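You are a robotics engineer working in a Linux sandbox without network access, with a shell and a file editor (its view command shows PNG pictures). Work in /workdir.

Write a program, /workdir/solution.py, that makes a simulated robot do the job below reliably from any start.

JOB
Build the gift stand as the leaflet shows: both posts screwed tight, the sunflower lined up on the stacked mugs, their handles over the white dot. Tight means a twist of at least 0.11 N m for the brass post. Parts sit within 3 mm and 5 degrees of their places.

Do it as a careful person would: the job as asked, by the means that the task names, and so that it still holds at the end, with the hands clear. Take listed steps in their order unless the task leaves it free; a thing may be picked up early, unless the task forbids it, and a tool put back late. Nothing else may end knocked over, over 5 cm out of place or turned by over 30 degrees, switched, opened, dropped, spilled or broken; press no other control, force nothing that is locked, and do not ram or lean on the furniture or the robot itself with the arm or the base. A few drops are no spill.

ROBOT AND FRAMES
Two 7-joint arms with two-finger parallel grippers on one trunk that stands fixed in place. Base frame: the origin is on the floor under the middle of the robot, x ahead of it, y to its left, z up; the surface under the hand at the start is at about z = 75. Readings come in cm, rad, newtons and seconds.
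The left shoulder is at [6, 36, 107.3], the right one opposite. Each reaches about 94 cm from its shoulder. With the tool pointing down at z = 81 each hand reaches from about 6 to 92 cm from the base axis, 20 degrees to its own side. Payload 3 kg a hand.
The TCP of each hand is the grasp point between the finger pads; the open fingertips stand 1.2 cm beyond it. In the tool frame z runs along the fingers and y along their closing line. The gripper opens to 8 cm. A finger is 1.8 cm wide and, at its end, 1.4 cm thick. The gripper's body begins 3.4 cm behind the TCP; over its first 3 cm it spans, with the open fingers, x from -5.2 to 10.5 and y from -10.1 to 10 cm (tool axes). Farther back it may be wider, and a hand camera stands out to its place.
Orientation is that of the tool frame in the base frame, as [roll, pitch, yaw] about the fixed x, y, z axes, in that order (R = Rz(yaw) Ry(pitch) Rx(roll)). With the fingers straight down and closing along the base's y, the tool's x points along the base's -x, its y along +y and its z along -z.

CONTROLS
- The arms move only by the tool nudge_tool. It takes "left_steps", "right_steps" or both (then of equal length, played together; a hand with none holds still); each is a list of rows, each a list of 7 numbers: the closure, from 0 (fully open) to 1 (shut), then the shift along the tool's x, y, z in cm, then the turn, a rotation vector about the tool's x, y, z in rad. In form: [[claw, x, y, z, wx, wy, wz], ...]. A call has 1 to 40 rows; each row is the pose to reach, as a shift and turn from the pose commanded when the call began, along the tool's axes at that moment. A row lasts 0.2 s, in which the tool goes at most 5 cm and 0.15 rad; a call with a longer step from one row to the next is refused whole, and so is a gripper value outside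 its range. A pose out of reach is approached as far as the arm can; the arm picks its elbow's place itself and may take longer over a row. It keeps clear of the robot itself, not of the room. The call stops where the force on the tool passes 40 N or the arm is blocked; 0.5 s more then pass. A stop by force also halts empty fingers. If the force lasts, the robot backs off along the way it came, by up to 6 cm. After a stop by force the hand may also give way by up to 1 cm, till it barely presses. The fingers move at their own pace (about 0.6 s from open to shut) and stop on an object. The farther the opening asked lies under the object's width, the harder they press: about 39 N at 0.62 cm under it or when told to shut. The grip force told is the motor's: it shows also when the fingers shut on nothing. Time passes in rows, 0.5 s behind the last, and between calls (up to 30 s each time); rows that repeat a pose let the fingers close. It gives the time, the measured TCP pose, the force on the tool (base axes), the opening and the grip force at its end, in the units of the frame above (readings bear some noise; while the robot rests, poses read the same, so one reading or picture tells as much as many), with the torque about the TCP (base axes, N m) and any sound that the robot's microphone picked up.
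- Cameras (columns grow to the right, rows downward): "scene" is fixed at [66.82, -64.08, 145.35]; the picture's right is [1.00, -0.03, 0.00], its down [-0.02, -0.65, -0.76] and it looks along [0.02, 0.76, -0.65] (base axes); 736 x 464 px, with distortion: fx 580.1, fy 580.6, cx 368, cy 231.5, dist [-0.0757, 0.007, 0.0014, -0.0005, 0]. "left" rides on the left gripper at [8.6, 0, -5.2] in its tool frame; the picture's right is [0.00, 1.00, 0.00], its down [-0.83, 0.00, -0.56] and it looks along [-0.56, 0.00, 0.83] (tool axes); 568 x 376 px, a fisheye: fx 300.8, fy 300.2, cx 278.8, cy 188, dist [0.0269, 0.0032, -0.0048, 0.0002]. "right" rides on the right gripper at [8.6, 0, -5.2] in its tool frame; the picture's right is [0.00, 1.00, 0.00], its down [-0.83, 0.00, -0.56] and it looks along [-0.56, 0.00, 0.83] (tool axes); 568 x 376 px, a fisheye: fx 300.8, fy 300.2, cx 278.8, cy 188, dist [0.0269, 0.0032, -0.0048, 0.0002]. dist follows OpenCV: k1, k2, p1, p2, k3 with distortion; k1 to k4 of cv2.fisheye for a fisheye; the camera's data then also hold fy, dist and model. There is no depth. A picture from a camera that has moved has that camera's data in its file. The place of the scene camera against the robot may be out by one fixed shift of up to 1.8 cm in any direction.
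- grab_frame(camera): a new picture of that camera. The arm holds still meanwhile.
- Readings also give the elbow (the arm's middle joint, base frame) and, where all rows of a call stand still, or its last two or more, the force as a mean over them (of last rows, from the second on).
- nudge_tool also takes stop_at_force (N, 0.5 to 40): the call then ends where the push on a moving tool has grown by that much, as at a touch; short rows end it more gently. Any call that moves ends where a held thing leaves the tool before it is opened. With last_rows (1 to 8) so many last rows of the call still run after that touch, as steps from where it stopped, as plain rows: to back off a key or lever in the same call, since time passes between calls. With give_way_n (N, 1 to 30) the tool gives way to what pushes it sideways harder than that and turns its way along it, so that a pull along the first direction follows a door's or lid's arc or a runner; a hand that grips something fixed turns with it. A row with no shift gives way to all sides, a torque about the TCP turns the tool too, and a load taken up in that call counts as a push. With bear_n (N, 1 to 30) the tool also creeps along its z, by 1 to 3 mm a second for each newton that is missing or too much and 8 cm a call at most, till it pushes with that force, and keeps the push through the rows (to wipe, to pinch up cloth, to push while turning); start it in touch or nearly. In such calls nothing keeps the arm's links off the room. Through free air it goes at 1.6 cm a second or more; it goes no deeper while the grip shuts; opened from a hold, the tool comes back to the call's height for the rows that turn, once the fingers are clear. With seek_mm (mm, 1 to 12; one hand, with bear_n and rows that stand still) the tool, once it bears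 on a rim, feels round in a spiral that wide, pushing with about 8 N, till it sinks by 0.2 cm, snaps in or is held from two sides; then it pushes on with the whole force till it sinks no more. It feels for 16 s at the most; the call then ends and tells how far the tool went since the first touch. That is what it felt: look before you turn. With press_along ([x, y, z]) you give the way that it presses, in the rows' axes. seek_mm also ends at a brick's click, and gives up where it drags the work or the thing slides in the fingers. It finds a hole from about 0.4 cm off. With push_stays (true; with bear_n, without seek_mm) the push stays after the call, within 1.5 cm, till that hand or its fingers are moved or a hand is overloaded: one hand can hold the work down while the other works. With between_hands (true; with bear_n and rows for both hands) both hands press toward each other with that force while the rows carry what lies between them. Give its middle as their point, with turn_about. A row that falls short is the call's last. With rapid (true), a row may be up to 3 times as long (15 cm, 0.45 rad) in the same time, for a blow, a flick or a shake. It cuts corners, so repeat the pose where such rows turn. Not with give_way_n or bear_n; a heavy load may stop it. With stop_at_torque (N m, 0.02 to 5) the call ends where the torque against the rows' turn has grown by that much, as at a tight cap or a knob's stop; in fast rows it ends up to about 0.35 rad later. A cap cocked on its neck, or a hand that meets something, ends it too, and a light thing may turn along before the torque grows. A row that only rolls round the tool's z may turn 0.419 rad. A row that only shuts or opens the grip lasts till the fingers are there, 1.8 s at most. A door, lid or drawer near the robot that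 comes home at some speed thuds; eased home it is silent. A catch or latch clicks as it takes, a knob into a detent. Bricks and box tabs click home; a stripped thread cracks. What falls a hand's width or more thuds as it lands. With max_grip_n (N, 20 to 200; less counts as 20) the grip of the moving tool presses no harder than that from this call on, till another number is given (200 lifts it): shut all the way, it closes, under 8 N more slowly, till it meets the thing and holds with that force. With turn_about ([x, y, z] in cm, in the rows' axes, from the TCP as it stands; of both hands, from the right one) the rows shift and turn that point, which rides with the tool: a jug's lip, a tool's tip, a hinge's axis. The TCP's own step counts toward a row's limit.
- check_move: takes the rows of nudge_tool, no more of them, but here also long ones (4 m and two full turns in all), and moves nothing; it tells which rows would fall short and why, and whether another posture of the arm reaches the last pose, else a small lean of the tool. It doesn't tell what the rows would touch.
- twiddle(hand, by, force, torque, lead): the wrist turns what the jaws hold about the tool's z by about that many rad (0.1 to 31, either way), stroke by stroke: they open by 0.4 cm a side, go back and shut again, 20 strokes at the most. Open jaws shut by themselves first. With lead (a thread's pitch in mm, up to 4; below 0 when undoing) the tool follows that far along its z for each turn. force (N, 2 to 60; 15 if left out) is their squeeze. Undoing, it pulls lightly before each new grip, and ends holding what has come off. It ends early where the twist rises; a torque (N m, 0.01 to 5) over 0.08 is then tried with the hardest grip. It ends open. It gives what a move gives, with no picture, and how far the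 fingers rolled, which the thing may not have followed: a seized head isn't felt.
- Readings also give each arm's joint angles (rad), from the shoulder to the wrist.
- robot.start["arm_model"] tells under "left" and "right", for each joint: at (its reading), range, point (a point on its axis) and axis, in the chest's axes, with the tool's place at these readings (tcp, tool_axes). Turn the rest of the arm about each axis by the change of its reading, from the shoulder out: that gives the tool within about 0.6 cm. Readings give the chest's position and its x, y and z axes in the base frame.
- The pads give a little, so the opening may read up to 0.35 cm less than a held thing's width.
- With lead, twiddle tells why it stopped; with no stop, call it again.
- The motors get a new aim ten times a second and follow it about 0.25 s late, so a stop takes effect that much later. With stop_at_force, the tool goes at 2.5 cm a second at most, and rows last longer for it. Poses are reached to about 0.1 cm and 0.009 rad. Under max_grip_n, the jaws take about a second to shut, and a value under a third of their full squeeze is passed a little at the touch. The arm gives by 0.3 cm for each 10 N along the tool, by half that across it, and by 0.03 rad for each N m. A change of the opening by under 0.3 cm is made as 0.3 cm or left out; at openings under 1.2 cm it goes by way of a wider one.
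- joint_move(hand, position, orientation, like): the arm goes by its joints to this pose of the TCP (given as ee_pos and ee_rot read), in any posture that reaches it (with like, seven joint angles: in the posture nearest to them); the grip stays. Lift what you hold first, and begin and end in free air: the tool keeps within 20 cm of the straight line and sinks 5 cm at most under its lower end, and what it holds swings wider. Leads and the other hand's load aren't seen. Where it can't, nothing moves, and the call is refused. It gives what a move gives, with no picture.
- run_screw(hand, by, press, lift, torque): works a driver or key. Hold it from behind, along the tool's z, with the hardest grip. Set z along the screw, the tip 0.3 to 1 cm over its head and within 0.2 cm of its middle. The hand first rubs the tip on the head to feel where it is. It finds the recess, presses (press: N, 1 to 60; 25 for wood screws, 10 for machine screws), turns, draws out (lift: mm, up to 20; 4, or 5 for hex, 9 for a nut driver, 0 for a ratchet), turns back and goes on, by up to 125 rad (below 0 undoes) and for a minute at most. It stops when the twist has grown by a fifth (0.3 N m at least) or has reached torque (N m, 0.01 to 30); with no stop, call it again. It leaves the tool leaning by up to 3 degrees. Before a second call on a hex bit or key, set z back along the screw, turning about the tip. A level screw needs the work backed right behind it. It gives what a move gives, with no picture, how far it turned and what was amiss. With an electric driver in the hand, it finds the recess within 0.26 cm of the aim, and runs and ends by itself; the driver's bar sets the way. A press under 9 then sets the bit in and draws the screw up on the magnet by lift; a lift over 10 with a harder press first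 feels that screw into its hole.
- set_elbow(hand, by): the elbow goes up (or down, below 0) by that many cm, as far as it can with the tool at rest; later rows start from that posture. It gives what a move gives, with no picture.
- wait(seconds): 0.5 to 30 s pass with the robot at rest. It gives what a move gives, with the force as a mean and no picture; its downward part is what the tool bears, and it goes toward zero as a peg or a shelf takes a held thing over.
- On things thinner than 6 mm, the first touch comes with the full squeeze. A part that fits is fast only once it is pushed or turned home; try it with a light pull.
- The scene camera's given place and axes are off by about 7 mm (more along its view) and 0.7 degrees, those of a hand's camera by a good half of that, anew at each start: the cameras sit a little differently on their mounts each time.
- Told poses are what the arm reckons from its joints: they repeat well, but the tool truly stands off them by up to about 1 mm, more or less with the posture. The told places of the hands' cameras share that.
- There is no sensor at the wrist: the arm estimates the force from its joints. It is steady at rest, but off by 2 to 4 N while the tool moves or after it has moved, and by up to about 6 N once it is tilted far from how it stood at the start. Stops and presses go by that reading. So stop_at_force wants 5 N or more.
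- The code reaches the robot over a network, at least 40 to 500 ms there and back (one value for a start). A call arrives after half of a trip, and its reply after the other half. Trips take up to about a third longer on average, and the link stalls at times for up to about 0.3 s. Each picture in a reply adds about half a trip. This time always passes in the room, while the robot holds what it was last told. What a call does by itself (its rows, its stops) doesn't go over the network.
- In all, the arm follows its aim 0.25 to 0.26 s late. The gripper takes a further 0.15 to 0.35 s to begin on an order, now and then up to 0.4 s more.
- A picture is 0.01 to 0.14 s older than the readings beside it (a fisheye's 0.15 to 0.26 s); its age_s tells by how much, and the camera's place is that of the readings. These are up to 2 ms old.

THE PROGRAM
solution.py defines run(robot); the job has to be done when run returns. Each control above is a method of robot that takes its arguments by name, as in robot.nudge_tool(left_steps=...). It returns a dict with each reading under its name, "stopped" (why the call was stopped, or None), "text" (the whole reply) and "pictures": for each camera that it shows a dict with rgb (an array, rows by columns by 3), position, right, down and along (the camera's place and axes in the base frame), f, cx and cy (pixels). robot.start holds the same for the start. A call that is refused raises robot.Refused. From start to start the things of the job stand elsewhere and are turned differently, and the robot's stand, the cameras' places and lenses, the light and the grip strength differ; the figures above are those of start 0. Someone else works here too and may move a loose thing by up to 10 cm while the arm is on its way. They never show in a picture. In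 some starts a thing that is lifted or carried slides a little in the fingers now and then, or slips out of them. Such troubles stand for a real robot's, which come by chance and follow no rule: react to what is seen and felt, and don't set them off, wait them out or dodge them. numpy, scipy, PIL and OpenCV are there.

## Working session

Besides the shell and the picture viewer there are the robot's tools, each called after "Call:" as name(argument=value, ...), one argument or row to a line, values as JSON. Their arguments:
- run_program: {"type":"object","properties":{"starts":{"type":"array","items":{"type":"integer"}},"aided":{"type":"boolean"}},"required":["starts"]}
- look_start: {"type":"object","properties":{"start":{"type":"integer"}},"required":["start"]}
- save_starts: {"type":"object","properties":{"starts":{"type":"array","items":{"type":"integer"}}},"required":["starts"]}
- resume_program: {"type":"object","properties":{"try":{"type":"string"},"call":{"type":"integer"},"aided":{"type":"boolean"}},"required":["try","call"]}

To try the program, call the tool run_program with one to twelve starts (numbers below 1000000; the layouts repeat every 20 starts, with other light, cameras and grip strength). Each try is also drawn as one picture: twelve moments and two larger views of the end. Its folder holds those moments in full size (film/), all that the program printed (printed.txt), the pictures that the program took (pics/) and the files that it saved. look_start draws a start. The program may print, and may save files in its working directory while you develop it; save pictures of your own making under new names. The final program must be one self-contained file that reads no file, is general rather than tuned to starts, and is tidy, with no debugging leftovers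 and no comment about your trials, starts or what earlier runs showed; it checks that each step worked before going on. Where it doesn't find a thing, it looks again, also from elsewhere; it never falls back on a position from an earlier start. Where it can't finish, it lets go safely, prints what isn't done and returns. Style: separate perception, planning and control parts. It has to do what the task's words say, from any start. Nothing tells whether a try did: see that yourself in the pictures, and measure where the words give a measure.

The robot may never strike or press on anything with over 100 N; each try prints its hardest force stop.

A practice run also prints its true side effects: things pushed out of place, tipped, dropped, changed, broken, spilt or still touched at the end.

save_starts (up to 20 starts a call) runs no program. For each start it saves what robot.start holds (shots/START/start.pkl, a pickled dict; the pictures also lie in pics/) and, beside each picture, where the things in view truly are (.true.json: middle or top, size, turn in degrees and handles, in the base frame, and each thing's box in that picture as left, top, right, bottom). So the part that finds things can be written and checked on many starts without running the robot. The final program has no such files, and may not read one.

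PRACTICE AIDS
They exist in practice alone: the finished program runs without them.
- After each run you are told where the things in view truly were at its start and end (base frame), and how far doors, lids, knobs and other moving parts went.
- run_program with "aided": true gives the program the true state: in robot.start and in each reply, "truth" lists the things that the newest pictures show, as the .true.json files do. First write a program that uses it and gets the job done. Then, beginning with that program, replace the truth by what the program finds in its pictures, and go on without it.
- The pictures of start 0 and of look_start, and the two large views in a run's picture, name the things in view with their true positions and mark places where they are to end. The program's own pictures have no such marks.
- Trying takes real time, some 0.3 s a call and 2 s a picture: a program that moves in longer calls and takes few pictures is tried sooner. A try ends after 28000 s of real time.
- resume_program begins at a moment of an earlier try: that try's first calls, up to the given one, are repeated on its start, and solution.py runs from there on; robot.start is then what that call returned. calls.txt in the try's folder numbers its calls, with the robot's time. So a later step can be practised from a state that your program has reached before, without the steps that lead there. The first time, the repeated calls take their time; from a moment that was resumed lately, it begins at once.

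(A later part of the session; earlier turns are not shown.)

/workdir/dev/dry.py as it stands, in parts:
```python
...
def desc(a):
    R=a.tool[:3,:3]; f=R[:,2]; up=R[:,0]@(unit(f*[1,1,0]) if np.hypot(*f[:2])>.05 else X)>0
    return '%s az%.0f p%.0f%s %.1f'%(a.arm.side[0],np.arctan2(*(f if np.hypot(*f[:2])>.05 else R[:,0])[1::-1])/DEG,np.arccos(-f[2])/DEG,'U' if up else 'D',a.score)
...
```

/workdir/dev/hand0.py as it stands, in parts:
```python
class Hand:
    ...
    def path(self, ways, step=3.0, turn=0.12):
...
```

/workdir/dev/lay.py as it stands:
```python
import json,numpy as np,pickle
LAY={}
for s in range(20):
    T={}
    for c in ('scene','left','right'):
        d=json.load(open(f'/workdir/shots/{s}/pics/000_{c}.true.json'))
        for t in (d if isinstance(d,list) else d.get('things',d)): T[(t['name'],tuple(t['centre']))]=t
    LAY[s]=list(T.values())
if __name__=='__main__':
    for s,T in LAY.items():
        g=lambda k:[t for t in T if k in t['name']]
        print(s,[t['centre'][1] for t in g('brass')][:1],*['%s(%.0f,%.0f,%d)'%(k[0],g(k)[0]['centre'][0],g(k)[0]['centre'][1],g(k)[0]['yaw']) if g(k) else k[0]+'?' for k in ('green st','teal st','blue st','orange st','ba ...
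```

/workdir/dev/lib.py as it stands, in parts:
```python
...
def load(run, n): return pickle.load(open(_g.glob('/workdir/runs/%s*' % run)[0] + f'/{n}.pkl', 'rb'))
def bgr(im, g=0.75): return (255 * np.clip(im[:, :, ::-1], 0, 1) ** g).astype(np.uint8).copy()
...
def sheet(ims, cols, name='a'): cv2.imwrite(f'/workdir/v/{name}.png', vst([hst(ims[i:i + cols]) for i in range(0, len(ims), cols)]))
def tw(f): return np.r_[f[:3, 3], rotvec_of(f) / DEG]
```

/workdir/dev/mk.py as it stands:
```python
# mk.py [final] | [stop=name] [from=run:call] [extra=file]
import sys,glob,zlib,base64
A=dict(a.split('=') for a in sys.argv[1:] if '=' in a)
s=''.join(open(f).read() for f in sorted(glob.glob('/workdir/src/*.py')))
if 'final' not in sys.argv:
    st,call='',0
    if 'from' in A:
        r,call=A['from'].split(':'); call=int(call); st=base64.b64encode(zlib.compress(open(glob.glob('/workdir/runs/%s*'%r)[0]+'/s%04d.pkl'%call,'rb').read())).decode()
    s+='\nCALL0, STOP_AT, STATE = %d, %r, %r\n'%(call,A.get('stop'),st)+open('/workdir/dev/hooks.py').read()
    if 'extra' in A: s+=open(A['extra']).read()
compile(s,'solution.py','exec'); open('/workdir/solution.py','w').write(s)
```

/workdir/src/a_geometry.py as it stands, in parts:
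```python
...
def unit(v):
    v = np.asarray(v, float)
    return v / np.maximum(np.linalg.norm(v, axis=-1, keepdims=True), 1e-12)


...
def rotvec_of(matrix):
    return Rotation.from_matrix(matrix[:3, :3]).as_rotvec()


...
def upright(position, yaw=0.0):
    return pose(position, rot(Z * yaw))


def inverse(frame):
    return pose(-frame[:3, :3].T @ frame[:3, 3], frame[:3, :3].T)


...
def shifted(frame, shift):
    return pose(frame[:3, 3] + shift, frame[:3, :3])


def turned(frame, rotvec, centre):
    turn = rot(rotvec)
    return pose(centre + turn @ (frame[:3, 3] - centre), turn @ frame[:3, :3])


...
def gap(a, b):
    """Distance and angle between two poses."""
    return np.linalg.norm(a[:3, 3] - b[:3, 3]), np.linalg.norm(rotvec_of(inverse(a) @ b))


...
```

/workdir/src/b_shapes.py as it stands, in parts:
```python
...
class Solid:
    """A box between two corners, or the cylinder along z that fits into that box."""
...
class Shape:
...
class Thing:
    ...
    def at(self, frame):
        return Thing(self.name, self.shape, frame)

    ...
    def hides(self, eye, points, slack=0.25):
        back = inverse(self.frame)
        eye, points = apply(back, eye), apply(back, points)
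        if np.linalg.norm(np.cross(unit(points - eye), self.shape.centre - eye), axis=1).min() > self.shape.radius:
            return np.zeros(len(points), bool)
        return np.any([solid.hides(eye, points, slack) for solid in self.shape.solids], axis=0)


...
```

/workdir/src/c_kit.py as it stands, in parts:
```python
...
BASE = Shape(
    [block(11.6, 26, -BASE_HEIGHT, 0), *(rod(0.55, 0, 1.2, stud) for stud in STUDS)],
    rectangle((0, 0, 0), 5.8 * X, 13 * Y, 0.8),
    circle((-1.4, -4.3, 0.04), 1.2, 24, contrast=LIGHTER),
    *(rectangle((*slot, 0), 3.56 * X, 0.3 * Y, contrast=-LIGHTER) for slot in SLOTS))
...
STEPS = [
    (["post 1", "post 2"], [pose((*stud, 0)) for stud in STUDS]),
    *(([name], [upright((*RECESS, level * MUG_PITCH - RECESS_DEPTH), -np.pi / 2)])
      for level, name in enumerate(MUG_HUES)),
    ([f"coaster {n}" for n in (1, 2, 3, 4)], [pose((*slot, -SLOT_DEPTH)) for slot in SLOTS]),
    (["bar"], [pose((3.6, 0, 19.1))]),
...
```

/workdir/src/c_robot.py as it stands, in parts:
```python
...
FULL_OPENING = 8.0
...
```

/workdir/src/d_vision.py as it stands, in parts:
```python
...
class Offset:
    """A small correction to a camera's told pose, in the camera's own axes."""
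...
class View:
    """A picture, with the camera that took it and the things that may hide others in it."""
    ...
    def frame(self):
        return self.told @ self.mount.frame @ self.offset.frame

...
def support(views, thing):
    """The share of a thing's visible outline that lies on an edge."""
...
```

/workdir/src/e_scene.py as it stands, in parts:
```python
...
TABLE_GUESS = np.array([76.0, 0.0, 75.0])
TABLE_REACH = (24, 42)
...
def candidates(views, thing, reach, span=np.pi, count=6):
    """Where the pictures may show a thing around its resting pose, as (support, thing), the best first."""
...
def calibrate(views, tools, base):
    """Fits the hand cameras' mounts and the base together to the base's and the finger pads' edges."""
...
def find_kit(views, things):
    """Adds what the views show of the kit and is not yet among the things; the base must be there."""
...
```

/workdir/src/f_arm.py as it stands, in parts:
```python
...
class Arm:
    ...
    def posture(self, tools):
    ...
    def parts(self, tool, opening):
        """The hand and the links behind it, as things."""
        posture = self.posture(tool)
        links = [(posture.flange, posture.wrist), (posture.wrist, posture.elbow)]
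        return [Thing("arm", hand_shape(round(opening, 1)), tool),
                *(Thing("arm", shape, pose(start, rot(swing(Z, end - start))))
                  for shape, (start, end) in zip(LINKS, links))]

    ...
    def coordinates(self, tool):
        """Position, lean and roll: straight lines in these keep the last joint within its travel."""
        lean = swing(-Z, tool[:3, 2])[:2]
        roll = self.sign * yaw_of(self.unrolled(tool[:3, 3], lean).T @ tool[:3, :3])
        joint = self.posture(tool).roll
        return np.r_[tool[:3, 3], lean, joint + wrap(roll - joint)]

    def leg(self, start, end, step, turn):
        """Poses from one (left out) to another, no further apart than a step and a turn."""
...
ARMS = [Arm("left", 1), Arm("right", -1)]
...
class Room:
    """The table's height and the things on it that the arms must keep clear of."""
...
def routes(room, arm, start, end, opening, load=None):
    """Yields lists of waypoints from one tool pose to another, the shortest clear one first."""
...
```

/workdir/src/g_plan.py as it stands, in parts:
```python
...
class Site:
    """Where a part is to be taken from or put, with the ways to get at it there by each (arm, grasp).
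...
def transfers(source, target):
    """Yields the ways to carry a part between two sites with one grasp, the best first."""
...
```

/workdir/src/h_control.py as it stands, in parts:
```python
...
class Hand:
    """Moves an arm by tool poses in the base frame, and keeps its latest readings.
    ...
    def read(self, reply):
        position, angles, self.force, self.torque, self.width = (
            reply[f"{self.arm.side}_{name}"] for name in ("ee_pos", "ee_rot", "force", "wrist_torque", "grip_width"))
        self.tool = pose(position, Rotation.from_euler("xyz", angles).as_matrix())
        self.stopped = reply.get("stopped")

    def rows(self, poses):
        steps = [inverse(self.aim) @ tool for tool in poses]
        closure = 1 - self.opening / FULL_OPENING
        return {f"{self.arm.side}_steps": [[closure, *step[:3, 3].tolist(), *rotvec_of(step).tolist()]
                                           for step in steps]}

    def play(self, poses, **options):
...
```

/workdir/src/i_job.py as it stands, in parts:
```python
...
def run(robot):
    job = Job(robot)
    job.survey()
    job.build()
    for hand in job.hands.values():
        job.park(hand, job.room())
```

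```bash
cd /workdir && sed -i 's/        if np.linalg.norm(np.cross(unit(points - eye), self.shape.centre - eye), axis=1).min() > self.shape.radius:/        if np.all(np.linalg.norm(np.cross(unit(points - eye), self.shape.centre - eye), axis=1) > self.shape.radius):/' src/b_shapes.py && cat > dev/rep.py <<'EOF'
from lib import *
import glob as G,os
SHAPES={k:v for k,v in list(globals().items()) if isinstance(v,Shape)}
def unname(n): return SHAPES[n] if isinstance(n,str) else Shape([Solid(*s) for s in n])
def rd(r): return sorted(G.glob('/workdir/runs/%s*'%r))[0] if not os.path.isdir('/workdir/runs/'+r) else '/workdir/runs/'+r
def calls(r): return [int(os.path.basename(f)[1:5]) for f in sorted(G.glob(rd(r)+'/v*.pkl'))]
def vload(r,n,W=None,M=None):
    d=pickle.load(open(rd(r)+'/v%04d.pkl'%n,'rb')); S=d['state']
    if W is None: W={k:Thing(k,unname(s),f) for k,(s,f) in S['things'].items()}
    arms=[p for a in ARMS for p in a.parts(S['hands'][a.side]['tool'],S['hands'][a.side]['width'])]
    m=M[d['cam']] if M else Offset(S['mount'] if d['cam']=='scene' else S['hands'][d['cam']]['mount'])
    v=View(d['pic'],m,arms,W); v.cam=d['cam']; v.S=S; v.truth=d['truth']; v.tool=None if v.cam=='scene' else S['hands'][v.cam]['tool']
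    return v
EOF
cat > /tmp/t.py <<'EOF'
from rep import *
import cProfile,pstats
r='015'; W={}; M={k:Offset() for k in ('scene','left','right')}
V=[vload(r,n,W,M) for n in calls(r)]
sheet([bgr(v.image) for v in V[1:]],3)
def go():
    base=candidates(V[:1],Thing("base",BASE,upright(TABLE_GUESS+2*Z)),TABLE_REACH)[0][1]
    calibrate(V[1:],[v.tool for v in V[1:]],base); W['base']=base; find_kit(V[1:],W)
cProfile.run('go()','/tmp/p'); pstats.Stats('/tmp/p').sort_stats('cumtime').print_stats(22)
for n,t in W.items(): print(n,tw(t.frame),round(support(V[1:],t),2))
EOF
./py /tmp/t.py | cut -c1-130 | grep -v '^$'; head -30 runs/015_start0/log.txt | cut -c1-150
```

```text
Fri Dec 25 07:40:20 2026    /tmp/p
         12703024 function calls (12700648 primitive calls) in 153.937 seconds
   Ordered by: cumulative time
   List reduced from 270 to 22 due to restriction <22>
   ncalls  tottime  percall  cumtime  percall filename:lineno(function)
        1    0.000    0.000  153.939  153.939 {built-in method builtins.exec}
        1    0.000    0.000  153.939  153.939 <string>:1(<module>)
        1    0.000    0.000  153.939  153.939 /tmp/t.py:6(go)
        1    0.000    0.000  146.137  146.137 /workdir/src/e_scene.py:108(find_kit)
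        9    0.013    0.001  144.181   16.020 /workdir/src/e_scene.py:25(candidates)
     1999    0.058    0.000  128.320    0.064 /workdir/src/d_vision.py:231(guesses)
      718   87.093    0.121  128.108    0.178 /workdir/src/d_vision.py:195(agreement)
     1953    0.010    0.000  125.783    0.064 /workdir/src/e_scene.py:30(<genexpr>)
  925/853    0.002    0.000  105.811    0.124 {built-in method builtins.next}
        1    0.000    0.000   64.063   64.063 /workdir/src/e_scene.py:76(find_racks)
        1    0.000    0.000   43.083   43.083 /workdir/src/e_scene.py:102(bars_near)
    49362   25.657    0.001   25.657    0.001 {remap}
       70    0.002    0.000   22.929    0.328 /workdir/src/e_scene.py:20(settle)
     3332    0.521    0.000   21.590    0.006 /workdir/src/d_vision.py:74(trace)
       73    0.265    0.004   20.577    0.282 /workdir/src/d_vision.py:124(fit)
     3380    0.237    0.000   17.639    0.005 /workdir/src/d_vision.py:52(sees)
    57606    0.941    0.000   17.531    0.000 /workdir/src/b_shapes.py:174(hides)
    70824    2.746    0.000    8.322    0.000 /workdir/src/b_shapes.py:32(hides)
   640286    7.946    0.000    7.946    0.000 {method 'reduce' of 'numpy.ufunc' objects}
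     5191    0.396    0.000    7.015    0.001 /workdir/src/d_vision.py:177(grain)
        1    0.000    0.000    6.634    6.634 /workdir/src/e_scene.py:91(mugs_near)
    16090    1.715    0.000    5.287    0.000 /workdir/src/d_vision.py:32(project)
base [81.91  3.58 77.03  0.02  0.    0.07] 0.99
post rack [ 85.18 -16.88  75.03   0.     0.     0.1 ] 0.79
post 1 [ 81.86 -16.88  75.42   0.1   -0.41   1.99] 0.65
post 2 [ 88.65 -16.89  75.43   0.03  -0.46  -0.45] 0.68
spoon rack [ 69.93 -16.91  75.03   0.     0.     0.08] 0.66
spoon 1 [ 64.87 -16.84  75.44   0.84   1.16  -2.25] 0.64
spoon 2 [ 68.2  -16.77  75.44   1.25   0.86  -2.06] 0.63
spoon 3 [ 71.4  -16.7   75.44   1.71   1.54  -1.97] 0.68
spoon 4 [ 74.72 -16.78  75.44   1.17   1.33   1.24] 0.69
coaster rack [63.24 -3.96 75.05  0.    0.    0.07] 0.65
coaster 1 [63.27 -8.83 75.46  0.73 -0.63  0.22] 0.51
coaster 2 [63.3  -5.5  75.45  1.17 -0.82 -0.  ] 0.45
coaster 3 [63.24 -2.24 75.45  0.66 -0.19 -0.11] 0.48
coaster 4 [63.2   1.   75.45 -0.03  0.05  0.  ] 0.54
orange mug [  67.62   23.93   75.04   -0.     -0.   -113.07] 0.92
green mug [ 78.86  27.25  75.04   0.     0.   168.9 ] 0.88
teal mug [ 65.09  10.61  75.03   0.     0.   -80.63] 0.85
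blue mug [ 88.89  26.25  75.03   0.     0.   128.58] 0.75
bar [71.53  3.57 76.24  0.    0.    0.06] 0.95
rest [71.53  3.57 76.24  0.    0.    0.06] 0.0
leaflet [95.97 -7.26 75.03 -2.11 24.94  9.53] 0.76
#2 2s     l 8 c0.00  [46.03, 40.98, 105.96] F [1.5, -0.4, 0.3] T [-0.01, 0.05, 0.14] w 8.0 
#4 5s     r 7 c0.00  [45.96, -41.04, 106.01] F [0.2, 2.4, 0.0] T [-0.19, -0.09, 0.06] w 8.0 
#7 13s     l 15 c0.00  [70.83, 10.29, 100.8] F [0.7, 0.0, 0.8] T [-0.08, 0.0, 0.17] w 8.0 
#11 19s     l 15 c0.00  [74.37, 14.2, 101.82] F [0.4, 0.3, 0.9] T [-0.06, -0.09, 0.07] w 8.0 
#15 25s     l 15 c0.00  [76.4, 19.22, 102.94] F [0.6, -0.9, 0.1] T [-0.05, 0.04, 0.16] w 8.0 
#19 28s     l 6 c0.00  [62.4, 15.26, 99.9] F [0.7, -0.1, 1.9] T [0.0, 0.05, 0.19] w 8.0 
#23 33s     l 12 c0.00  [46.02, 41.04, 106.0] F [-0.3, 0.5, 0.8] T [-0.15, -0.15, -0.02] w 8.0 
#25 37s     r 13 c0.00  [66.0, -15.12, 100.8] F [-0.6, 0.7, 1.1] T [-0.04, -0.14, -0.02] w 8.0 
#29 42s     r 12 c0.00  [71.14, -21.02, 102.76] F [-1.1, 0.4, 0.5] T [-0.04, -0.12, 0.16] w 8.0 
#33 48s     r 16 c0.00  [76.51, -8.55, 103.9] F [-2.1, -0.9, -0.1] T [0.14, -0.29, 0.19] w 8.0 
#37 52s     r 6 c0.00  [63.47, -6.62, 100.86] F [-1.6, 0.4, 0.1] T [-0.08, -0.03, 0.11] w 8.0 
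#41 57s     r 14 c0.00  [45.98, -41.03, 106.03] F [-1.4, 1.1, 0.4] T [-0.09, -0.1, 0.1] w 8.0 
```

View /workdir/v/a.png

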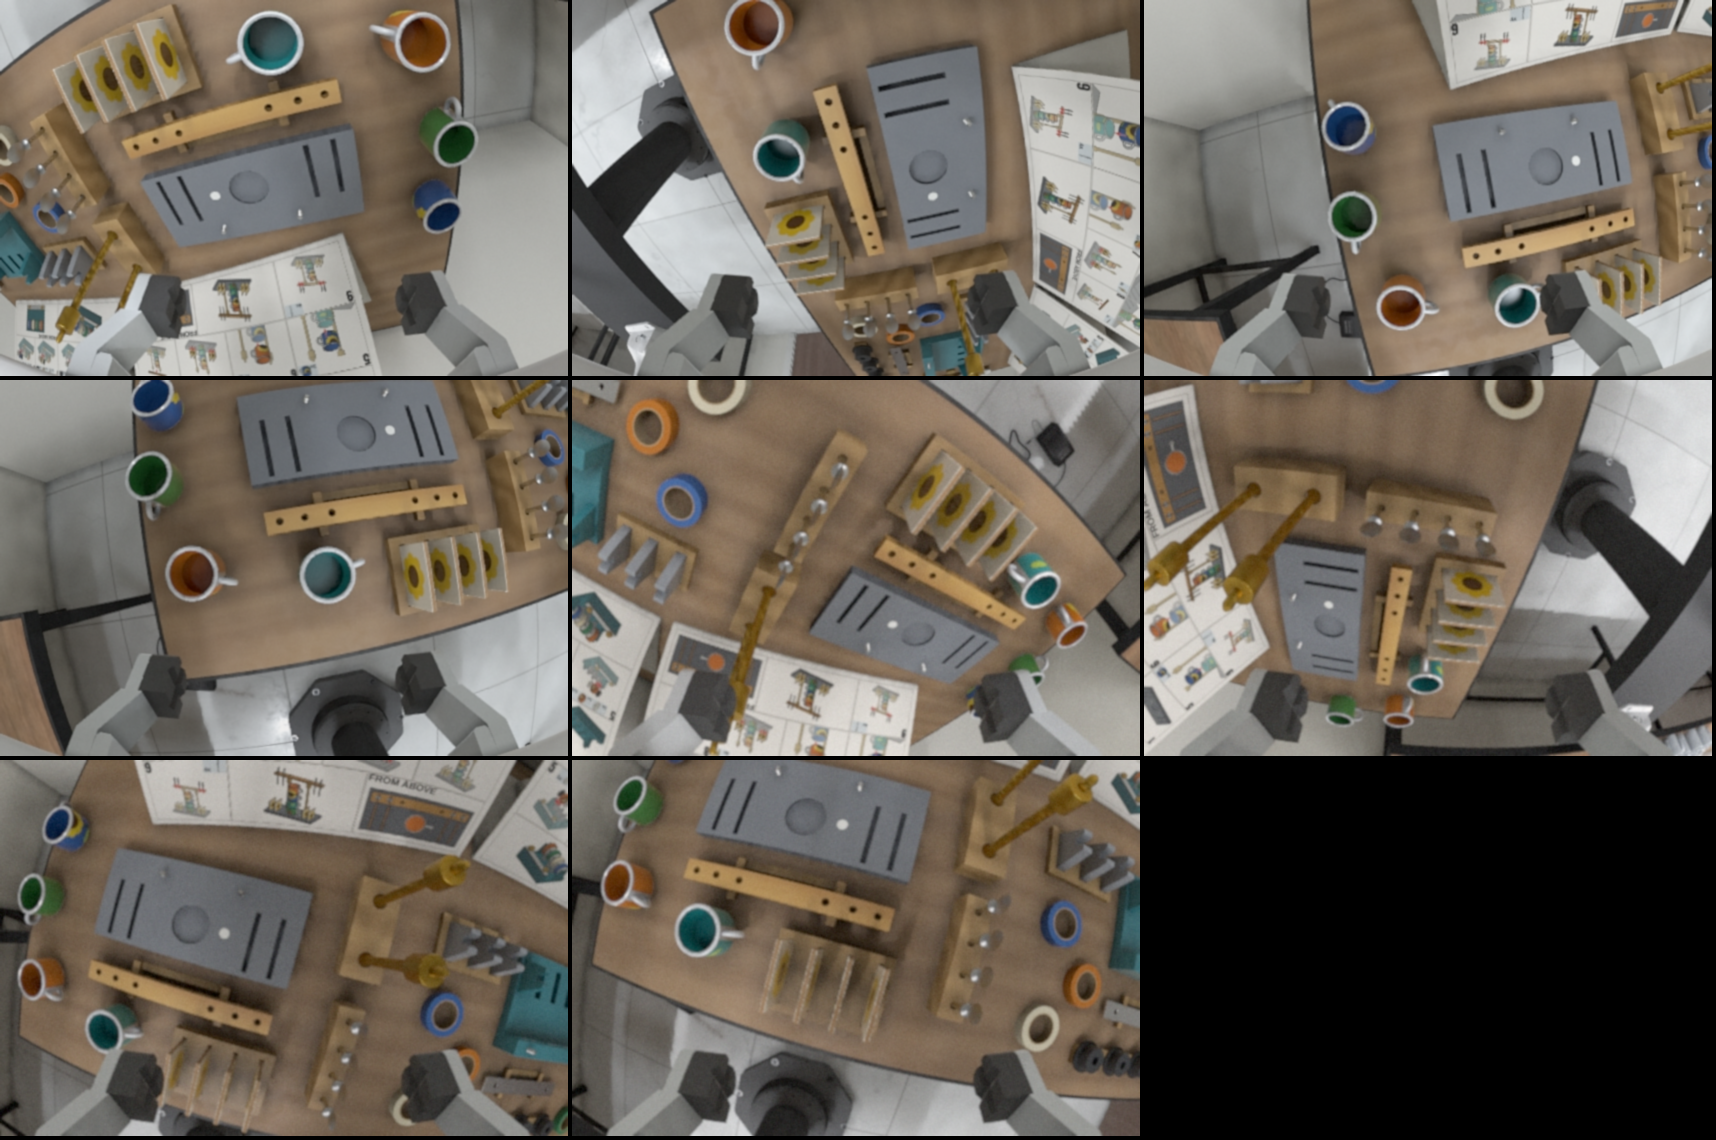

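```bash
cd /workdir && ./py dev/mk.py
```

```text
(no output)
```

Call:
run_program(
  starts=[0],
  aided=true,
)

```text
start 0: the program ran to its end; ended at 89 s after 50 calls; force stops 0; side effects: none; picture: runs/016_start0/film.png
truly, at the start (base frame, cm): green stacking mug middle [78.1, 27.3, 77.5], turned 169.0 degrees; teal stacking mug middle [65.2, 9.7, 77.5], turned -80.0 degrees; blue stacking mug middle [89.7, 26.5, 77.5], turned 25.0 degrees; orange stacking mug middle [67.3, 23.1, 77.5], turned -113.0 degrees; bamboo bar middle [71.5, 3.5, 76.8], turned -90.0 degrees; sunflower coaster middle [63.2, 0.9, 78.9], turned 90.0 degrees; mocha spoon middle [64.9, -17.0, 80.6], turned -90.0 degrees; sunflower coaster middle [63.2, -2.4, 78.9], turned 90.0 degrees; mocha spoon middle [68.2, -17.0, 80.6], turned -90.0 degrees; sunflower coaster middle [63.2, -5.7, 78.9], turned 90.0 degrees; mocha spoon middle [71.5, -17.0, 80.6], turned -90.0 degrees; sunflower coaster middle [63.2, -8.9, 78.9], turned -90.0 degrees; mocha spoon middle [74.8, -17.0, 80.6], turned -90.0 degrees; brass post middle [81.8, -17.0, 85.7], turned -90.0 degrees; brass post middle [88.6, -17.0, 85.7], turned -90.0 degrees; cream tape roll middle [64.2, -30.7, 75.9], turned -90.0 degrees
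truly, at the end (base frame, cm): green stacking mug middle [78.1, 27.3, 77.5], turned 169.0 degrees; teal stacking mug middle [65.2, 9.7, 77.5], turned -80.0 degrees; blue stacking mug middle [89.7, 26.5, 77.5], turned 25.0 degrees; orange stacking mug middle [67.3, 23.1, 77.5], turned -113.0 degrees; bamboo bar middle [71.5, 3.5, 76.8], turned -90.0 degrees; sunflower coaster middle [63.2, 0.9, 78.9], turned 90.0 degrees; mocha spoon middle [64.9, -17.0, 80.6], turned -90.0 degrees; sunflower coaster middle [63.2, -2.4, 78.9], turned 90.0 degrees; mocha spoon middle [68.2, -17.0, 80.6], turned -90.0 degrees; sunflower coaster middle [63.2, -5.7, 78.9], turned 90.0 degrees; mocha spoon middle [71.5, -17.0, 80.6], turned -90.0 degrees; sunflower coaster middle [63.2, -8.9, 78.9], turned -90.0 degrees; mocha spoon middle [74.8, -17.0, 80.6], turned -90.0 degrees; brass post middle [81.8, -17.0, 85.7], turned -90.0 degrees; brass post middle [88.6, -17.0, 85.7], turned -90.0 degrees; tape spool middle [61.7, -41.0, 77.1], turned -90.0 degrees
#50 MISHAP the right arm has no clear way
^^^^
                 [place for place in places if not any(np.allclose(place, other) for other in taken)])
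                 ^^^^^^^^^^^^^^^^^^^^^^^^^^^^^^^^^^^^^^^^^^^^^^^^^^^^^^^^^^^^^^^^^^^^^^^^^^^^^^^^^^^^^
  File "solution.py", line 1510, in g
    r = f(*a, **k)
  File "solution.py", line 1442, in advance
    self.put(self.pick(part, way.pick), way.put, handling.rim, handling.rest)
             ~~~~~~~~~^^^^^^^^^^^^^^^^
  File "solution.py", line 1342, in pick
    hand = self.approach(part, access)
  File "solution.py", line 1510, in g
    r = f(*a, **k)
  File "solution.py", line 1325, in approach
    hand.travel(shifted(access.tool, access.retreat), self.room())
    ~~~~~~~~~~~^^^^^^^^^^^^^^^^^^^^^^^^^^^^^^^^^^^^^^^^^^^^^^^^^^^
  File "solution.py", line 1246, in travel
    raise Mishap(f"the {self.arm.side} arm has no clear way")
<run_path>.Mishap: the right arm has no clear way

calls 50 time 86.6 cpu 145
```

```bash
cd /workdir; tail -12 runs/016_start0/log.txt | cut -c1-330; ls runs/016_start0 | tr '\n' ' '
```

```text
#41 55s STEP (['post 1', 'post 2'],) cpu 143
#41 55s approach post 1 r az76 p45U w2.1 s2.4
#42 87s     r 1 c0.44  [45.95, -41.01, 105.87] F [-0.3, 2.9, 0.6] T [-0.24, -0.05, 0.04] w 4.51 
#43 87s check: right hand would fall short: row 12, 13, 14, 15, 16, 17, 18 (row 12: joint 7 at its end (1 is at the shoulder); short by 0.6 cm and 1.344 rad; another posture of the arm reaches the last pose)
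#44 87s check: right hand would fall short: row 12, 13, 14, 15, 16, 17, 18, 19, 20, 21 (row 12: joint 7 at its end (1 is at the shoulder); short by 0.4 cm and 1.292 rad; another posture of the arm reaches the last pose)
#45 87s check: right hand would fall short: row 12, 13, 14, 15, 16, 17, 18, 19, 20, 21 (row 12: joint 7 at its end (1 is at the shoulder); short by 0.4 cm and 1.292 rad; another posture of the arm reaches the last pose)
#46 87s check: right hand would fall short: row 11, 12, 13, 14, 15, 16, 17, 18, 19, 20, 21 (row 11: joint 2, 7 at its end (1 is at the shoulder); short by 0.4 cm and 1.344 rad; another posture of the arm reaches the last pose)
#47 87s check: right hand would fall short: row 11, 12, 13, 14, 15, 16, 17, 18, 19, 20, 21 (row 11: joint 7 at its end (1 is at the shoulder); short by 0.4 cm and 1.344 rad; another posture of the arm reaches the last pose)
#48 87s check: right hand would fall short: row 11, 12, 13, 14, 15, 16, 17, 18, 19, 20, 21 (row 11: joint 2, 7 at its end (1 is at the shoulder); short by 0.4 cm and 1.344 rad; another posture of the arm reaches the last pose)
#49 87s check: right hand would fall short: row 12, 13, 14, 15, 16, 17, 18, 19, 20 (row 12: joint 7 at its end (1 is at the shoulder); short by 0.6 cm and 1.344 rad; another posture of the arm reaches the last pose)
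#50 87s check: right hand would fall short: row 12, 13, 14, 15, 16, 17, 18, 19, 20, 21 (row 12: joint 7 at its end (1 is at the shoulder); short by 0.4 cm and 1.292 rad; another posture of the arm reaches the last pose)
#50 87s MISHAP the right arm has no clear way
calls.txt film film.png log.txt pics printed.txt s0041.pkl solution.py v0005.pkl v0009.pkl v0013.pkl v0017.pkl v0021.pkl v0027.pkl v0031.pkl v0035.pkl v0039.pkl 
```

```bash
cd /workdir && ./py - <<'EOF'
import pickle,numpy as np
for s in (0,7):
  S=pickle.load(open(f'shots/{s}/start.pkl','rb'))
  for side in ('left','right'):
    m=S['arm_model'][side]; J=m['joints'] if 'joints' in m else m
    print(side,[ (j['at'],j['range']) for j in J], J[6]['axis'])
for n in ('r1','r2','r3','r4','l2','l3'):
    d=pickle.load(open(f'runs/013_start0/{n}.pkl','rb'))['reply']; side='right' if n[0]=='r' else 'left'
    print(n,d[side+'_ee_rot'],d[side+'_joint angles'],[(k,v) for k,v in d.items() if 'allow' in k])
EOF
```

```text
Traceback (most recent call last):
  File "<stdin>", line 6, in <module>
TypeError: string indices must be integers, not 'str'
```

```bash
cd /workdir && ./py - <<'EOF'
import pickle,numpy as np
for s in (0,7):
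  S=pickle.load(open(f'shots/{s}/start.pkl','rb'))
  for side in ('left','right'):
    m=S['arm_model'][side]
    print(side,{k:v for k,v in m.items() if k in('range','at')}, m['axis'][6] if 'axis' in m else list(m))
for n in ('r1','r2','r3','r4','l2','l3'):
    d=pickle.load(open(f'runs/013_start0/{n}.pkl','rb'))['reply']; side='right' if n[0]=='r' else 'left'
    print(n,d[side+'_ee_rot'],d[side+'_joint angles'],[(k,v) for k,v in d.items() if 'allow' in k])
EOF
```

```text
left {'at': [0.11641, -0.02513, 0.04451, 2.02161, 0.0, 1.14494, 0.16249], 'range': [[-2.86234, 2.86234], [-1.72788, 1.72788], [-2.86234, 2.86234], [0.10472, 3.03687], [-2.86234, 2.86234], [-0.57596, 3.12414], [-3.64774, 2.07694]]} [-0.0003, -0.0011, 1.0]
right {'at': [0.09704, -0.1665, 0.07871, 2.24659, 0.01501, 1.05976, 0.1672], 'range': [[-2.86234, 2.86234], [-1.72788, 1.72788], [-2.86234, 2.86234], [0.10472, 3.03687], [-2.86234, 2.86234], [-0.57596, 3.12414], [-3.64774, 2.07694]]} [0.0013, 0.0003, -1.0]
left {'at': [0.0946, -0.40963, 0.13963, 2.4754, 0.06318, 1.07233, 0.19321], 'range': [[-2.86234, 2.86234], [-1.72788, 1.72788], [-2.86234, 2.86234], [0.10472, 3.03687], [-2.86234, 2.86234], [-0.57596, 3.12414], [-3.64774, 2.07694]]} [-0.0008, 0.0001, 1.0]
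right {'at': [0.39357, 0.03979, 0.07906, 2.16543, -0.00471, 0.93637, 0.47456], 'range': [[-2.86234, 2.86234], [-1.72788, 1.72788], [-2.86234, 2.86234], [0.10472, 3.03687], [-2.86234, 2.86234], [-0.57596, 3.12414], [-3.64774, 2.07694]]} [0.0004, -0.0006, -1.0]
r1 [-3.14, 0.002, -2.618] [0.211, 0.291, 0.122, 1.848, -0.042, 1.002, -0.173] [("right joints allow a turn about the tool's z of", [2.269, -4.014])]
r2 [3.14, -0.002, -1.395] [0.012, 0.38, 0.234, 1.674, -0.099, 1.1, -1.473] [("right joints allow a turn about the tool's z of", [3.665, -2.269])]
r3 [3.136, -0.59, 0.269] [-0.016, 0.452, 0.405, 1.778, -0.531, 0.393, -2.672] [("right joints allow a turn about the tool's z of", [5.76, -1.222])]
r4 [-3.141, -0.593, 0.262] [0.075, 0.187, 0.344, 2.211, -0.703, 0.213, -2.358] [("right joints allow a turn about the tool's z of", [5.76, -1.396])]
l2 [-3.138, 0.0, 1.305] [0.049, 0.6, 0.372, 1.384, -0.222, 1.203, -1.395] [("left joints allow a turn about the tool's z of", [2.443, -3.665])]
l3 [3.142, -0.592, -0.174] [-0.248, 0.407, 0.51, 1.897, -0.609, 0.337, -2.627] [("left joints allow a turn about the tool's z of", [1.222, -5.76])]
```

```bash
cd /workdir && cat > /tmp/t.py <<'EOF'
from rep import *
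from dry import desc
S=pickle.load(open('runs/016_start0/s0041.pkl','rb')); W={k:Thing(k,unname(s),f) for k,(s,f) in S['things'].items()}
room=lambda *n:Room(75.03,[t for k,t in W.items() if k not in n])
src=Site(room('post 1'),W['post 1'],True); tg=Site(room('post 1'),W['post 1'].at(W['base'].frame@STEPS[0][1][0]),False,2.2)
a=next(transfers(src,tg)).pick; print(desc(a)); arm=a.arm; st=S['hands']['right']['aim']; g=shifted(a.tool,a.retreat)
print(arm.coordinates(st),arm.coordinates(g))
w=next(routes(room(),arm,st,g,4.5)); print([tw(x) for x in w])
for s,e in zip([st,*w],w):
  for t in arm.leg(s,e,6,.3): p=arm.posture(t); print(t[:3,3],round(float(p.roll),2),round(float(p.ease),2),np.round(gap(st,t)[1],2))
EOF
./py /tmp/t.py; cat dev/kin.py
```

```text
r az76 p45U 2.4
[ 46.   -41.   106.     0.    -0.     2.93] [ 80.82 -20.52  96.81   0.76  -0.19  -2.02]
[array([  80.82,  -20.52,   96.81, -114.3 ,  -89.56,  -47.84])]
[ 48.05 -39.8  105.46] 2.69 1.0 0.26
[ 50.1  -38.59 104.92] 2.44 1.0 0.52
[ 52.14 -37.39 104.38] 2.2 1.0 0.79
[ 54.19 -36.18 103.84] 1.96 1.0 1.06
[ 56.24 -34.98 103.3 ] 1.72 1.0 1.33
[ 58.29 -33.77 102.76] 1.47 1.0 1.6
[ 60.34 -32.57 102.22] 1.23 1.0 1.87
[ 62.38 -31.36 101.67] 0.99 1.0 2.14
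[ 64.43 -30.16 101.13] 0.75 1.0 2.41
[ 66.48 -28.95 100.59] 0.5 1.0 2.68
[ 68.53 -27.75 100.05] 0.25 1.0 2.95
[ 70.58 -26.54  99.51] -0.0 1.0 3.06
[ 72.63 -25.34  98.97] -0.26 1.0 2.8
[ 74.67 -24.13  98.43] -0.52 1.0 2.54
[ 76.72 -22.93  97.89] -0.78 1.0 2.28
[ 78.77 -21.73  97.35] -1.05 1.0 2.04
[ 80.82 -20.52  96.81] -1.33 1.0 1.8
import numpy as np
from scipy.spatial.transform import Rotation as Rot
def rodr(a, t):
    K = np.array([[0, -a[2], a[1]], [a[2], 0, -a[0]], [-a[1], a[0], 0]])
    return np.eye(3) + np.sin(t) * K + (1 - np.cos(t)) * K @ K
class Kin:
    def __init__(s, m, chest=(0, 0, 107.3)):
        s.at = np.array(m['at']); s.rng = np.array(m['range']); s.pt = np.array(m['point']) + chest
        s.ax = np.array(m['axis']); s.ax /= np.linalg.norm(s.ax, axis=1, keepdims=True)
        s.tcp = np.array(m['tcp']) + chest; s.Rt = np.array(m['tool_axes']).T
    def fk(s, q):
        R = np.eye(3); t = np.zeros(3); pts = []; axs = []
        for i in range(7):
            pts.append(R @ s.pt[i] + t); axs.append(R @ s.ax[i])
            Ri = rodr(s.ax[i], q[i] - s.at[i]); t = t + R @ (s.pt[i] - Ri @ s.pt[i]); R = R @ Ri
        return R @ s.tcp + t, R @ s.Rt, np.array(pts), np.array(axs)
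    def ik(s, p, R, q=None, it=100):
        q = s.at.copy() if q is None else np.array(q, float)
        for _ in range(it):
            pp, RR, pts, axs = s.fk(q)
            e = np.r_[p - pp, 30 * Rot.from_matrix(R @ RR.T).as_rotvec()]
            if np.linalg.norm(e) < 0.01: break
            J = np.r_[np.cross(axs, pp - pts).T, 30 * axs.T]
            dq = J.T @ np.linalg.solve(J @ J.T + 4 * np.eye(6), e)
            dq *= min(1, 0.3 / np.abs(dq).max())
            q = np.clip(q + dq, s.rng[:, 0], s.rng[:, 1])
        return q, np.linalg.norm(e)
```

```bash
cd /workdir && ./py - <<'EOF'
def sub(f,a,b):
    s=open(f).read(); assert s.count(a)==1,(f,a,s.count(a)); open(f,'w').write(s.replace(a,b))
sub('src/h_control.py','''        steps = [inverse(self.aim) @ tool for tool in poses]
        closure = 1 - self.opening / FULL_OPENING
        return {f"{self.arm.side}_steps": [[closure, *step[:3, 3].tolist(), *rotvec_of(step).tolist()]
                                           for step in steps]}
''','''        """The poses as rows for the robot, with turns that grow on past half a revolution."""
        rows, turn = [], np.zeros(3)
        for step in inverse(self.aim) @ np.array(poses):
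            short = rotvec_of(step)
            turn = min(short, short - 2 * np.pi * unit(short), key=lambda other: np.linalg.norm(other - turn))
            rows.append([1 - self.opening / FULL_OPENING, *step[:3, 3].tolist(), *turn.tolist()])
        return {f"{self.arm.side}_steps": rows}
''')
EOF
./py dev/mk.py from=016:41
```

```text
(no output)
```

Call:
resume_program(
  try="016_start0",
  call=41,
  aided=true,
)

```text
start 0: the program ran to its end; ended at 140 s after 39 calls; force stops 0; side effects: stand post0 is still touched; picture: runs/017_start0/film.png
truly, at the start (base frame, cm): green stacking mug middle [78.1, 27.3, 77.5], turned 169.0 degrees; teal stacking mug middle [65.2, 9.7, 77.5], turned -80.0 degrees; blue stacking mug middle [89.7, 26.5, 77.5], turned 25.0 degrees; orange stacking mug middle [67.3, 23.1, 77.5], turned -113.0 degrees; bamboo bar middle [71.5, 3.5, 76.8], turned -90.0 degrees; sunflower coaster middle [63.2, 0.9, 78.9], turned 90.0 degrees; mocha spoon middle [64.9, -17.0, 80.6], turned -90.0 degrees; sunflower coaster middle [63.2, -2.4, 78.9], turned 90.0 degrees; mocha spoon middle [68.2, -17.0, 80.6], turned -90.0 degrees; sunflower coaster middle [63.2, -5.7, 78.9], turned 90.0 degrees; mocha spoon middle [71.5, -17.0, 80.6], turned -90.0 degrees; sunflower coaster middle [63.2, -8.9, 78.9], turned -90.0 degrees; mocha spoon middle [74.8, -17.0, 80.6], turned -90.0 degrees; brass post middle [81.8, -17.0, 85.7], turned -90.0 degrees; brass post middle [88.6, -17.0, 85.7], turned -90.0 degrees; cream tape roll middle [64.2, -30.7, 75.9], turned -90.0 degrees
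truly, at the end (base frame, cm): green stacking mug middle [78.1, 27.3, 77.5], turned 169.0 degrees; teal stacking mug middle [65.2, 9.7, 77.5], turned -80.0 degrees; blue stacking mug middle [89.7, 26.5, 77.5], turned 25.0 degrees; orange stacking mug middle [67.3, 23.1, 77.5], turned -113.0 degrees; bamboo bar middle [71.5, 3.5, 76.8], turned -90.0 degrees; sunflower coaster middle [63.2, 0.9, 78.9], turned 90.0 degrees; mocha spoon middle [64.9, -17.0, 80.6], turned -90.0 degrees; sunflower coaster middle [63.2, -2.4, 78.9], turned 90.0 degrees; mocha spoon middle [68.2, -17.0, 80.6], turned -90.0 degrees; sunflower coaster middle [63.2, -5.7, 78.9], turned 90.0 degrees; mocha spoon middle [71.5, -17.0, 80.6], turned -90.0 degrees; sunflower coaster middle [63.2, -8.9, 78.9], turned -90.0 degrees; mocha spoon middle [74.8, -17.0, 80.6], turned -90.0 degrees; brass post middle [85.4, 8.1, 87.7], turned 130.0 degrees; brass post middle [88.6, -17.0, 85.7], turned -90.0 degrees; slate stand base middle [82.1, 3.0, 76.6], turned -88.0 degrees
^^^^^^^^^^^^^^^^^^^^^^^^^^^^^^^^^^^^^^^^^^^^^^^^^^^^^^^^^^^^^^^^^^^^^^^^^^^^^^^^^^^^
  File "solution.py", line 1513, in g
    r = f(*a, **k)
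  File "solution.py", line 1447, in advance
    self.screw(part)
    ~~~~~~~~~~^^^^^^
  File "solution.py", line 1407, in screw
    hand.play(turn[1:] + turn[-1:] * 2)
    ~~~~~~~~~^^^^^^^^^^^^^^^^^^^^^^^^^^
  File "solution.py", line 1210, in play
    self.read(self.robot.nudge_tool(**self.rows(chunk), **options))
              ~~~~~~~~~~~~~~~~~~~~~^^^^^^^^^^^^^^^^^^^^^^^^^^^^^^^
  File "solution.py", line 1483, in call
    r = f(**kw); s.t = r.get('time_s', s.t); s.truth = r.get('truth') or s.truth
           ~~~~~~~~~~~~^^
Refused: row 1 steps farther than a row can; nothing moved

calls 80 time 139.7 cpu 13
```

```bash
cd /workdir; cat runs/017_start0/log.txt | cut -c1-250
```

```text
#41 0s STEP (['post 1', 'post 2'],) cpu 1
#41 0s approach post 1 r az76 p45U w2.1 s2.4
#42 57s     r 1 c0.44  [45.96, -41.01, 105.87] F [-0.4, 3.0, 0.8] T [-0.24, -0.05, 0.06] w 4.51 
#44 66s     r 40 c0.44  [79.98, -21.0, 96.98] F [-1.3, 0.3, -0.8] T [-0.07, 0.05, 0.05] w 4.51 
#45 67s     r 2 c0.44  [80.79, -20.52, 96.79] F [-2.0, 1.0, -0.1] T [-0.02, -0.07, 0.07] w 4.51 
#47 68s resting post 1 0.60 [ 81.87 -16.91  75.41   0.02  -0.24  75.96] moved [-0.01 -0.03 -0.    0.21 -0.02 -0.06] TRUE [81.8, -17.0, 85.7] yaw -90.0 tilt 0 z [75.4, 96.0]
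#48 70s     r 1 c0.44  [80.89, -20.61, 96.84] F [-0.1, 1.3, -0.6] T [-0.03, 0.13, 0.09] w 4.51 
#49 73s     r 10 c0.44 {'stop_at_force': 8.0} [81.83, -17.15, 93.3] F [-1.9, 1.1, 0.5] T [-0.15, -0.02, 0.09] w 4.51 
#50 74s     r 1 c1.00  [81.83, -17.15, 93.31] F [-1.8, 1.2, 0.4] T [-0.15, -0.03, 0.09] w 2.14 
#51 77s     r 11 c1.00 {'stop_at_force': 15.0} [81.78, -17.11, 98.25] F [-0.4, 1.1, -1.8] T [0.02, 0.08, 0.03] w 2.14 
#51 77s put post 1 r az15 p45U w2.1 s2.1 [85.5   8.59 77.02  0.02 -0.   15.07]
#53 92s     r 40 c1.00  [77.92, -1.95, 104.79] F [-1.1, 0.5, -1.5] T [-0.21, -0.09, -0.05] w 2.14 
#54 96s     r 19 c1.00  [85.34, 8.49, 97.15] F [-1.5, 0.4, -0.9] T [-0.1, -0.12, 0.08] w 2.14 
#57 98s register [ 0.03  0.03 -0.04 -0.02  0.01 -0.02] [ 0.   -0.    0.01 -0.01  0.   -0.01]
#57 98s held post 1 0.42 [85.35  8.76 79.28  0.75  0.27 15.01] moved [-0.01  0.16 -0.05  0.44 -0.01  0.04] TRUE [85.4, 8.6, 89.6] yaw -151.0 tilt 1 z [79.2, 99.9]
#58 102s     r 3 c1.00  [85.39, 8.56, 96.58] F [-1.0, 1.0, -1.5] T [-0.13, -0.06, 0.0] w 2.14 
#59 105s     r 11 c1.00 {'stop_at_force': 6.0} [85.37, 8.55, 95.54] F [-1.4, -0.9, 1.2] T [0.02, 0.12, 0.17] w 2.14 
#60 106s     r 1 c1.00 {'stop_at_force': 6.0} [85.37, 8.55, 95.65] F [-2.3, -0.7, -0.5] T [0.03, -0.1, 0.14] w 2.14 
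#61 108s     r 8 c1.00 {'stop_at_force': 6.0} [85.37, 8.51, 95.34] F [-3.0, -0.2, 1.1] T [-0.11, 0.02, -0.04] w 2.14 stopped in row 5 (right hand): the force on the tool changed by as much as was asked; the commanded pose now lies on the row's line, 
#62 108s     r 1 c0.57  [85.37, 8.52, 95.35] F [-1.3, 0.0, 0.9] T [-0.03, -0.03, 0.05] w 3.45 
#63 111s     r 11 c0.57 {'stop_at_force': 10.0} [81.95, 7.62, 98.85] F [-1.7, -0.8, 0.0] T [0.0, -0.12, 0.14] w 3.45 
#65 113s register [ 0.06  0.03 -0.03 -0.02  0.02 -0.02]
#65 113s placed post 1 off [ 0.08  0.03  0.4   0.2  -0.45 -0.05] TRUE [85.5, 8.5, 87.7] yaw -151.0 tilt 0 z [77.4, 98.0]
#65 113s approach post 1 l az15 p45U w2.1 s2.4
#67 119s     r 22 c0.57  [46.05, -41.04, 106.29] F [-0.4, 2.1, -0.3] T [-0.19, 0.02, 0.08] w 3.45 
#68 120s     l 1 c0.44  [46.05, 41.06, 105.94] F [-0.4, -0.1, 0.5] T [-0.1, -0.01, 0.14] w 4.51 
#70 125s     l 18 c0.44  [81.63, 7.41, 98.58] F [-0.3, -0.7, 1.7] T [-0.08, -0.11, 0.17] w 4.51 
#72 126s resting post 1 0.62 [85.45  8.61 77.42  0.23  0.08 14.02] moved [-0.12  0.01  0.    0.02  0.5  -1.  ] TRUE [85.5, 8.5, 87.7] yaw -151.0 tilt 0 z [77.4, 98.0]
#73 129s     l 1 c0.44  [81.75, 7.51, 98.7] F [-0.3, -1.5, 0.6] T [-0.02, -0.21, 0.29] w 4.51 
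#74 131s     l 10 c0.44 {'stop_at_force': 8.0} [85.19, 8.37, 95.17] F [-0.3, -1.1, 1.2] T [-0.12, -0.11, 0.2] w 4.51 
#75 132s     l 1 c1.00  [85.2, 8.42, 95.18] F [-0.5, -0.8, 1.1] T [-0.09, -0.15, 0.18] w 2.14 
#76 136s     l 15 c1.00  [85.3, 8.5, 95.18] F [2.5, -2.5, -1.6] T [0.36, 0.15, 0.04] w 2.12 
#77 138s     l 1 c0.57  [85.34, 8.5, 95.19] F [0.4, 0.0, 1.2] T [0.25, 0.05, 0.0] w 3.43 
#78 138s     l 13 c0.57  [85.24, 8.5, 95.2] F [0.3, 0.3, 0.5] T [0.2, 0.12, 0.01] w 3.43 
#79 140s     l 1 c1.00  [85.29, 8.5, 95.21] F [2.8, -0.3, 0.1] T [0.12, 0.01, 0.12] w 2.14 
```

```bash
cd /workdir && tail -8 runs/017_start0/calls.txt; ls runs/017_start0/film; ./py - <<'EOF'
from rep import *
for n in calls('017'):
    v=vload('017',n); print(n,v.cam,[(t['centre'],t['yaw']) for t in v.truth if 'base' in t['name']])
EOF
```

```text
72 126.6 s grab_frame
73 128.6 s nudge_tool
74 131.2 s nudge_tool
75 132.5 s nudge_tool
76 135.7 s nudge_tool
77 137.6 s nudge_tool
78 138.5 s nudge_tool
79 139.7 s nudge_tool
00_0s.png
01_13s.png
02_25s.png
03_37s.png
04_48s.png
05_66s.png
06_73s.png
07_92s.png
08_98s.png
09_111s.png
10_126s.png
11_140s.png
47 right []
56 right [([81.9, 3.5, 76.6], -90.0)]
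57 scene [([81.9, 3.5, 76.6], -90.0)]
65 right [([81.9, 3.5, 76.6], -90.0)]
72 left [([81.9, 3.5, 76.6], -90.0)]
```

View /workdir/runs/017_start0/film.png

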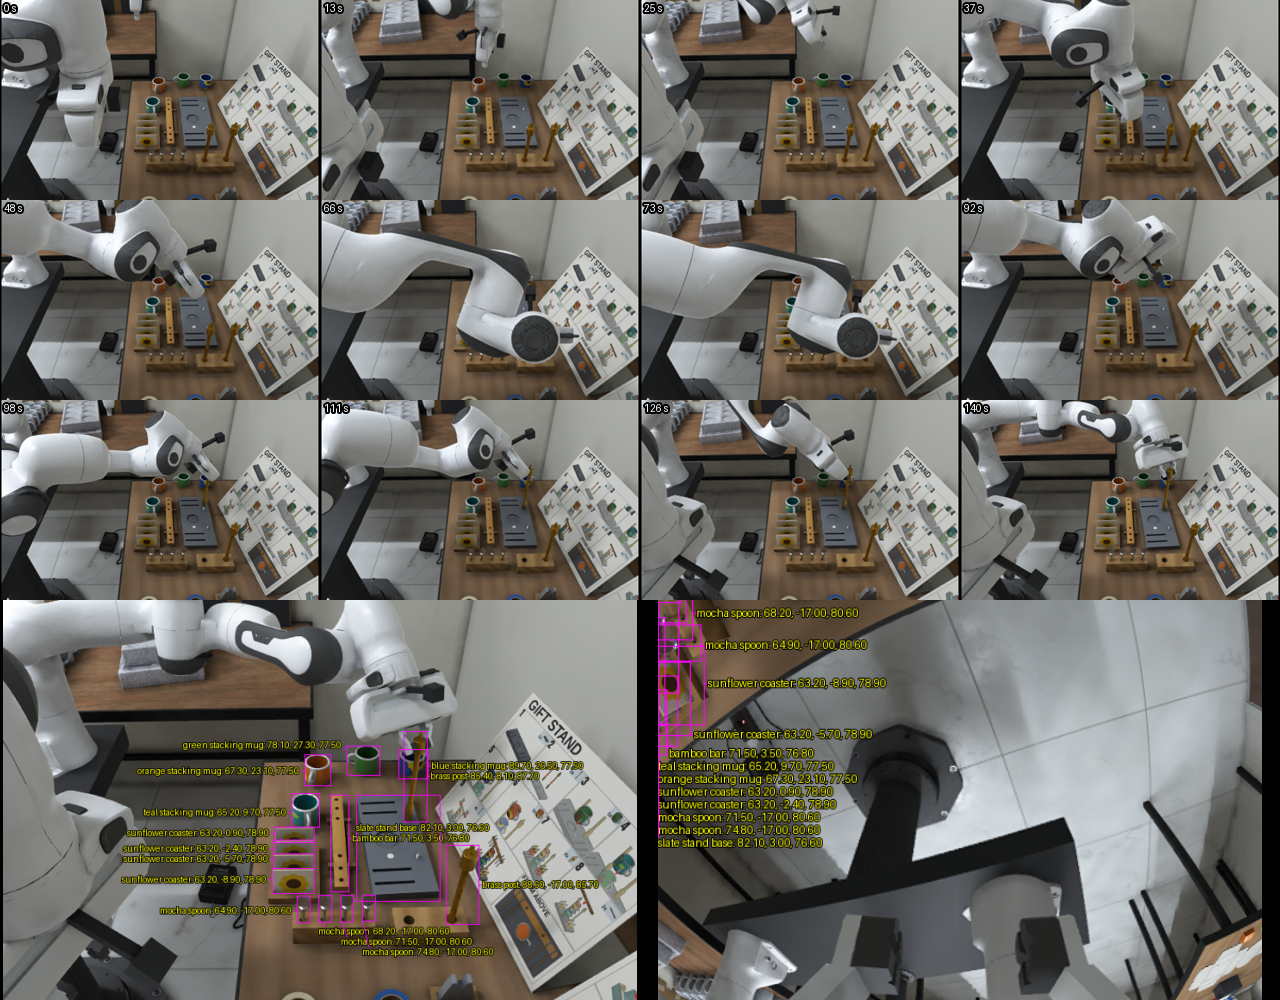

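```bash
cd /workdir && cat > /tmp/x.py <<'EOF'

def _run(robot):
    h=Hand(robot,ARMS[0]); h.opening=3.4
    print(robot.start['text'][:900])
    t=robot.grab_frame(camera='scene')['truth']; print([(x['centre'],x['yaw'],x['tilt']) for x in t if 'base' in x['name'] or 'brass' in x['name']])
    axis=np.array([85.4,8.5,95]); ps=[turned(h.aim,Z*a,axis) for a in np.linspace(0,np.pi/2,14)[1:]]
    r=robot.nudge_tool(**h.rows(ps)); print(r['text'][:1200])
EOF
./py dev/mk.py extra=/tmp/x.py
```

```text
(no output)
```

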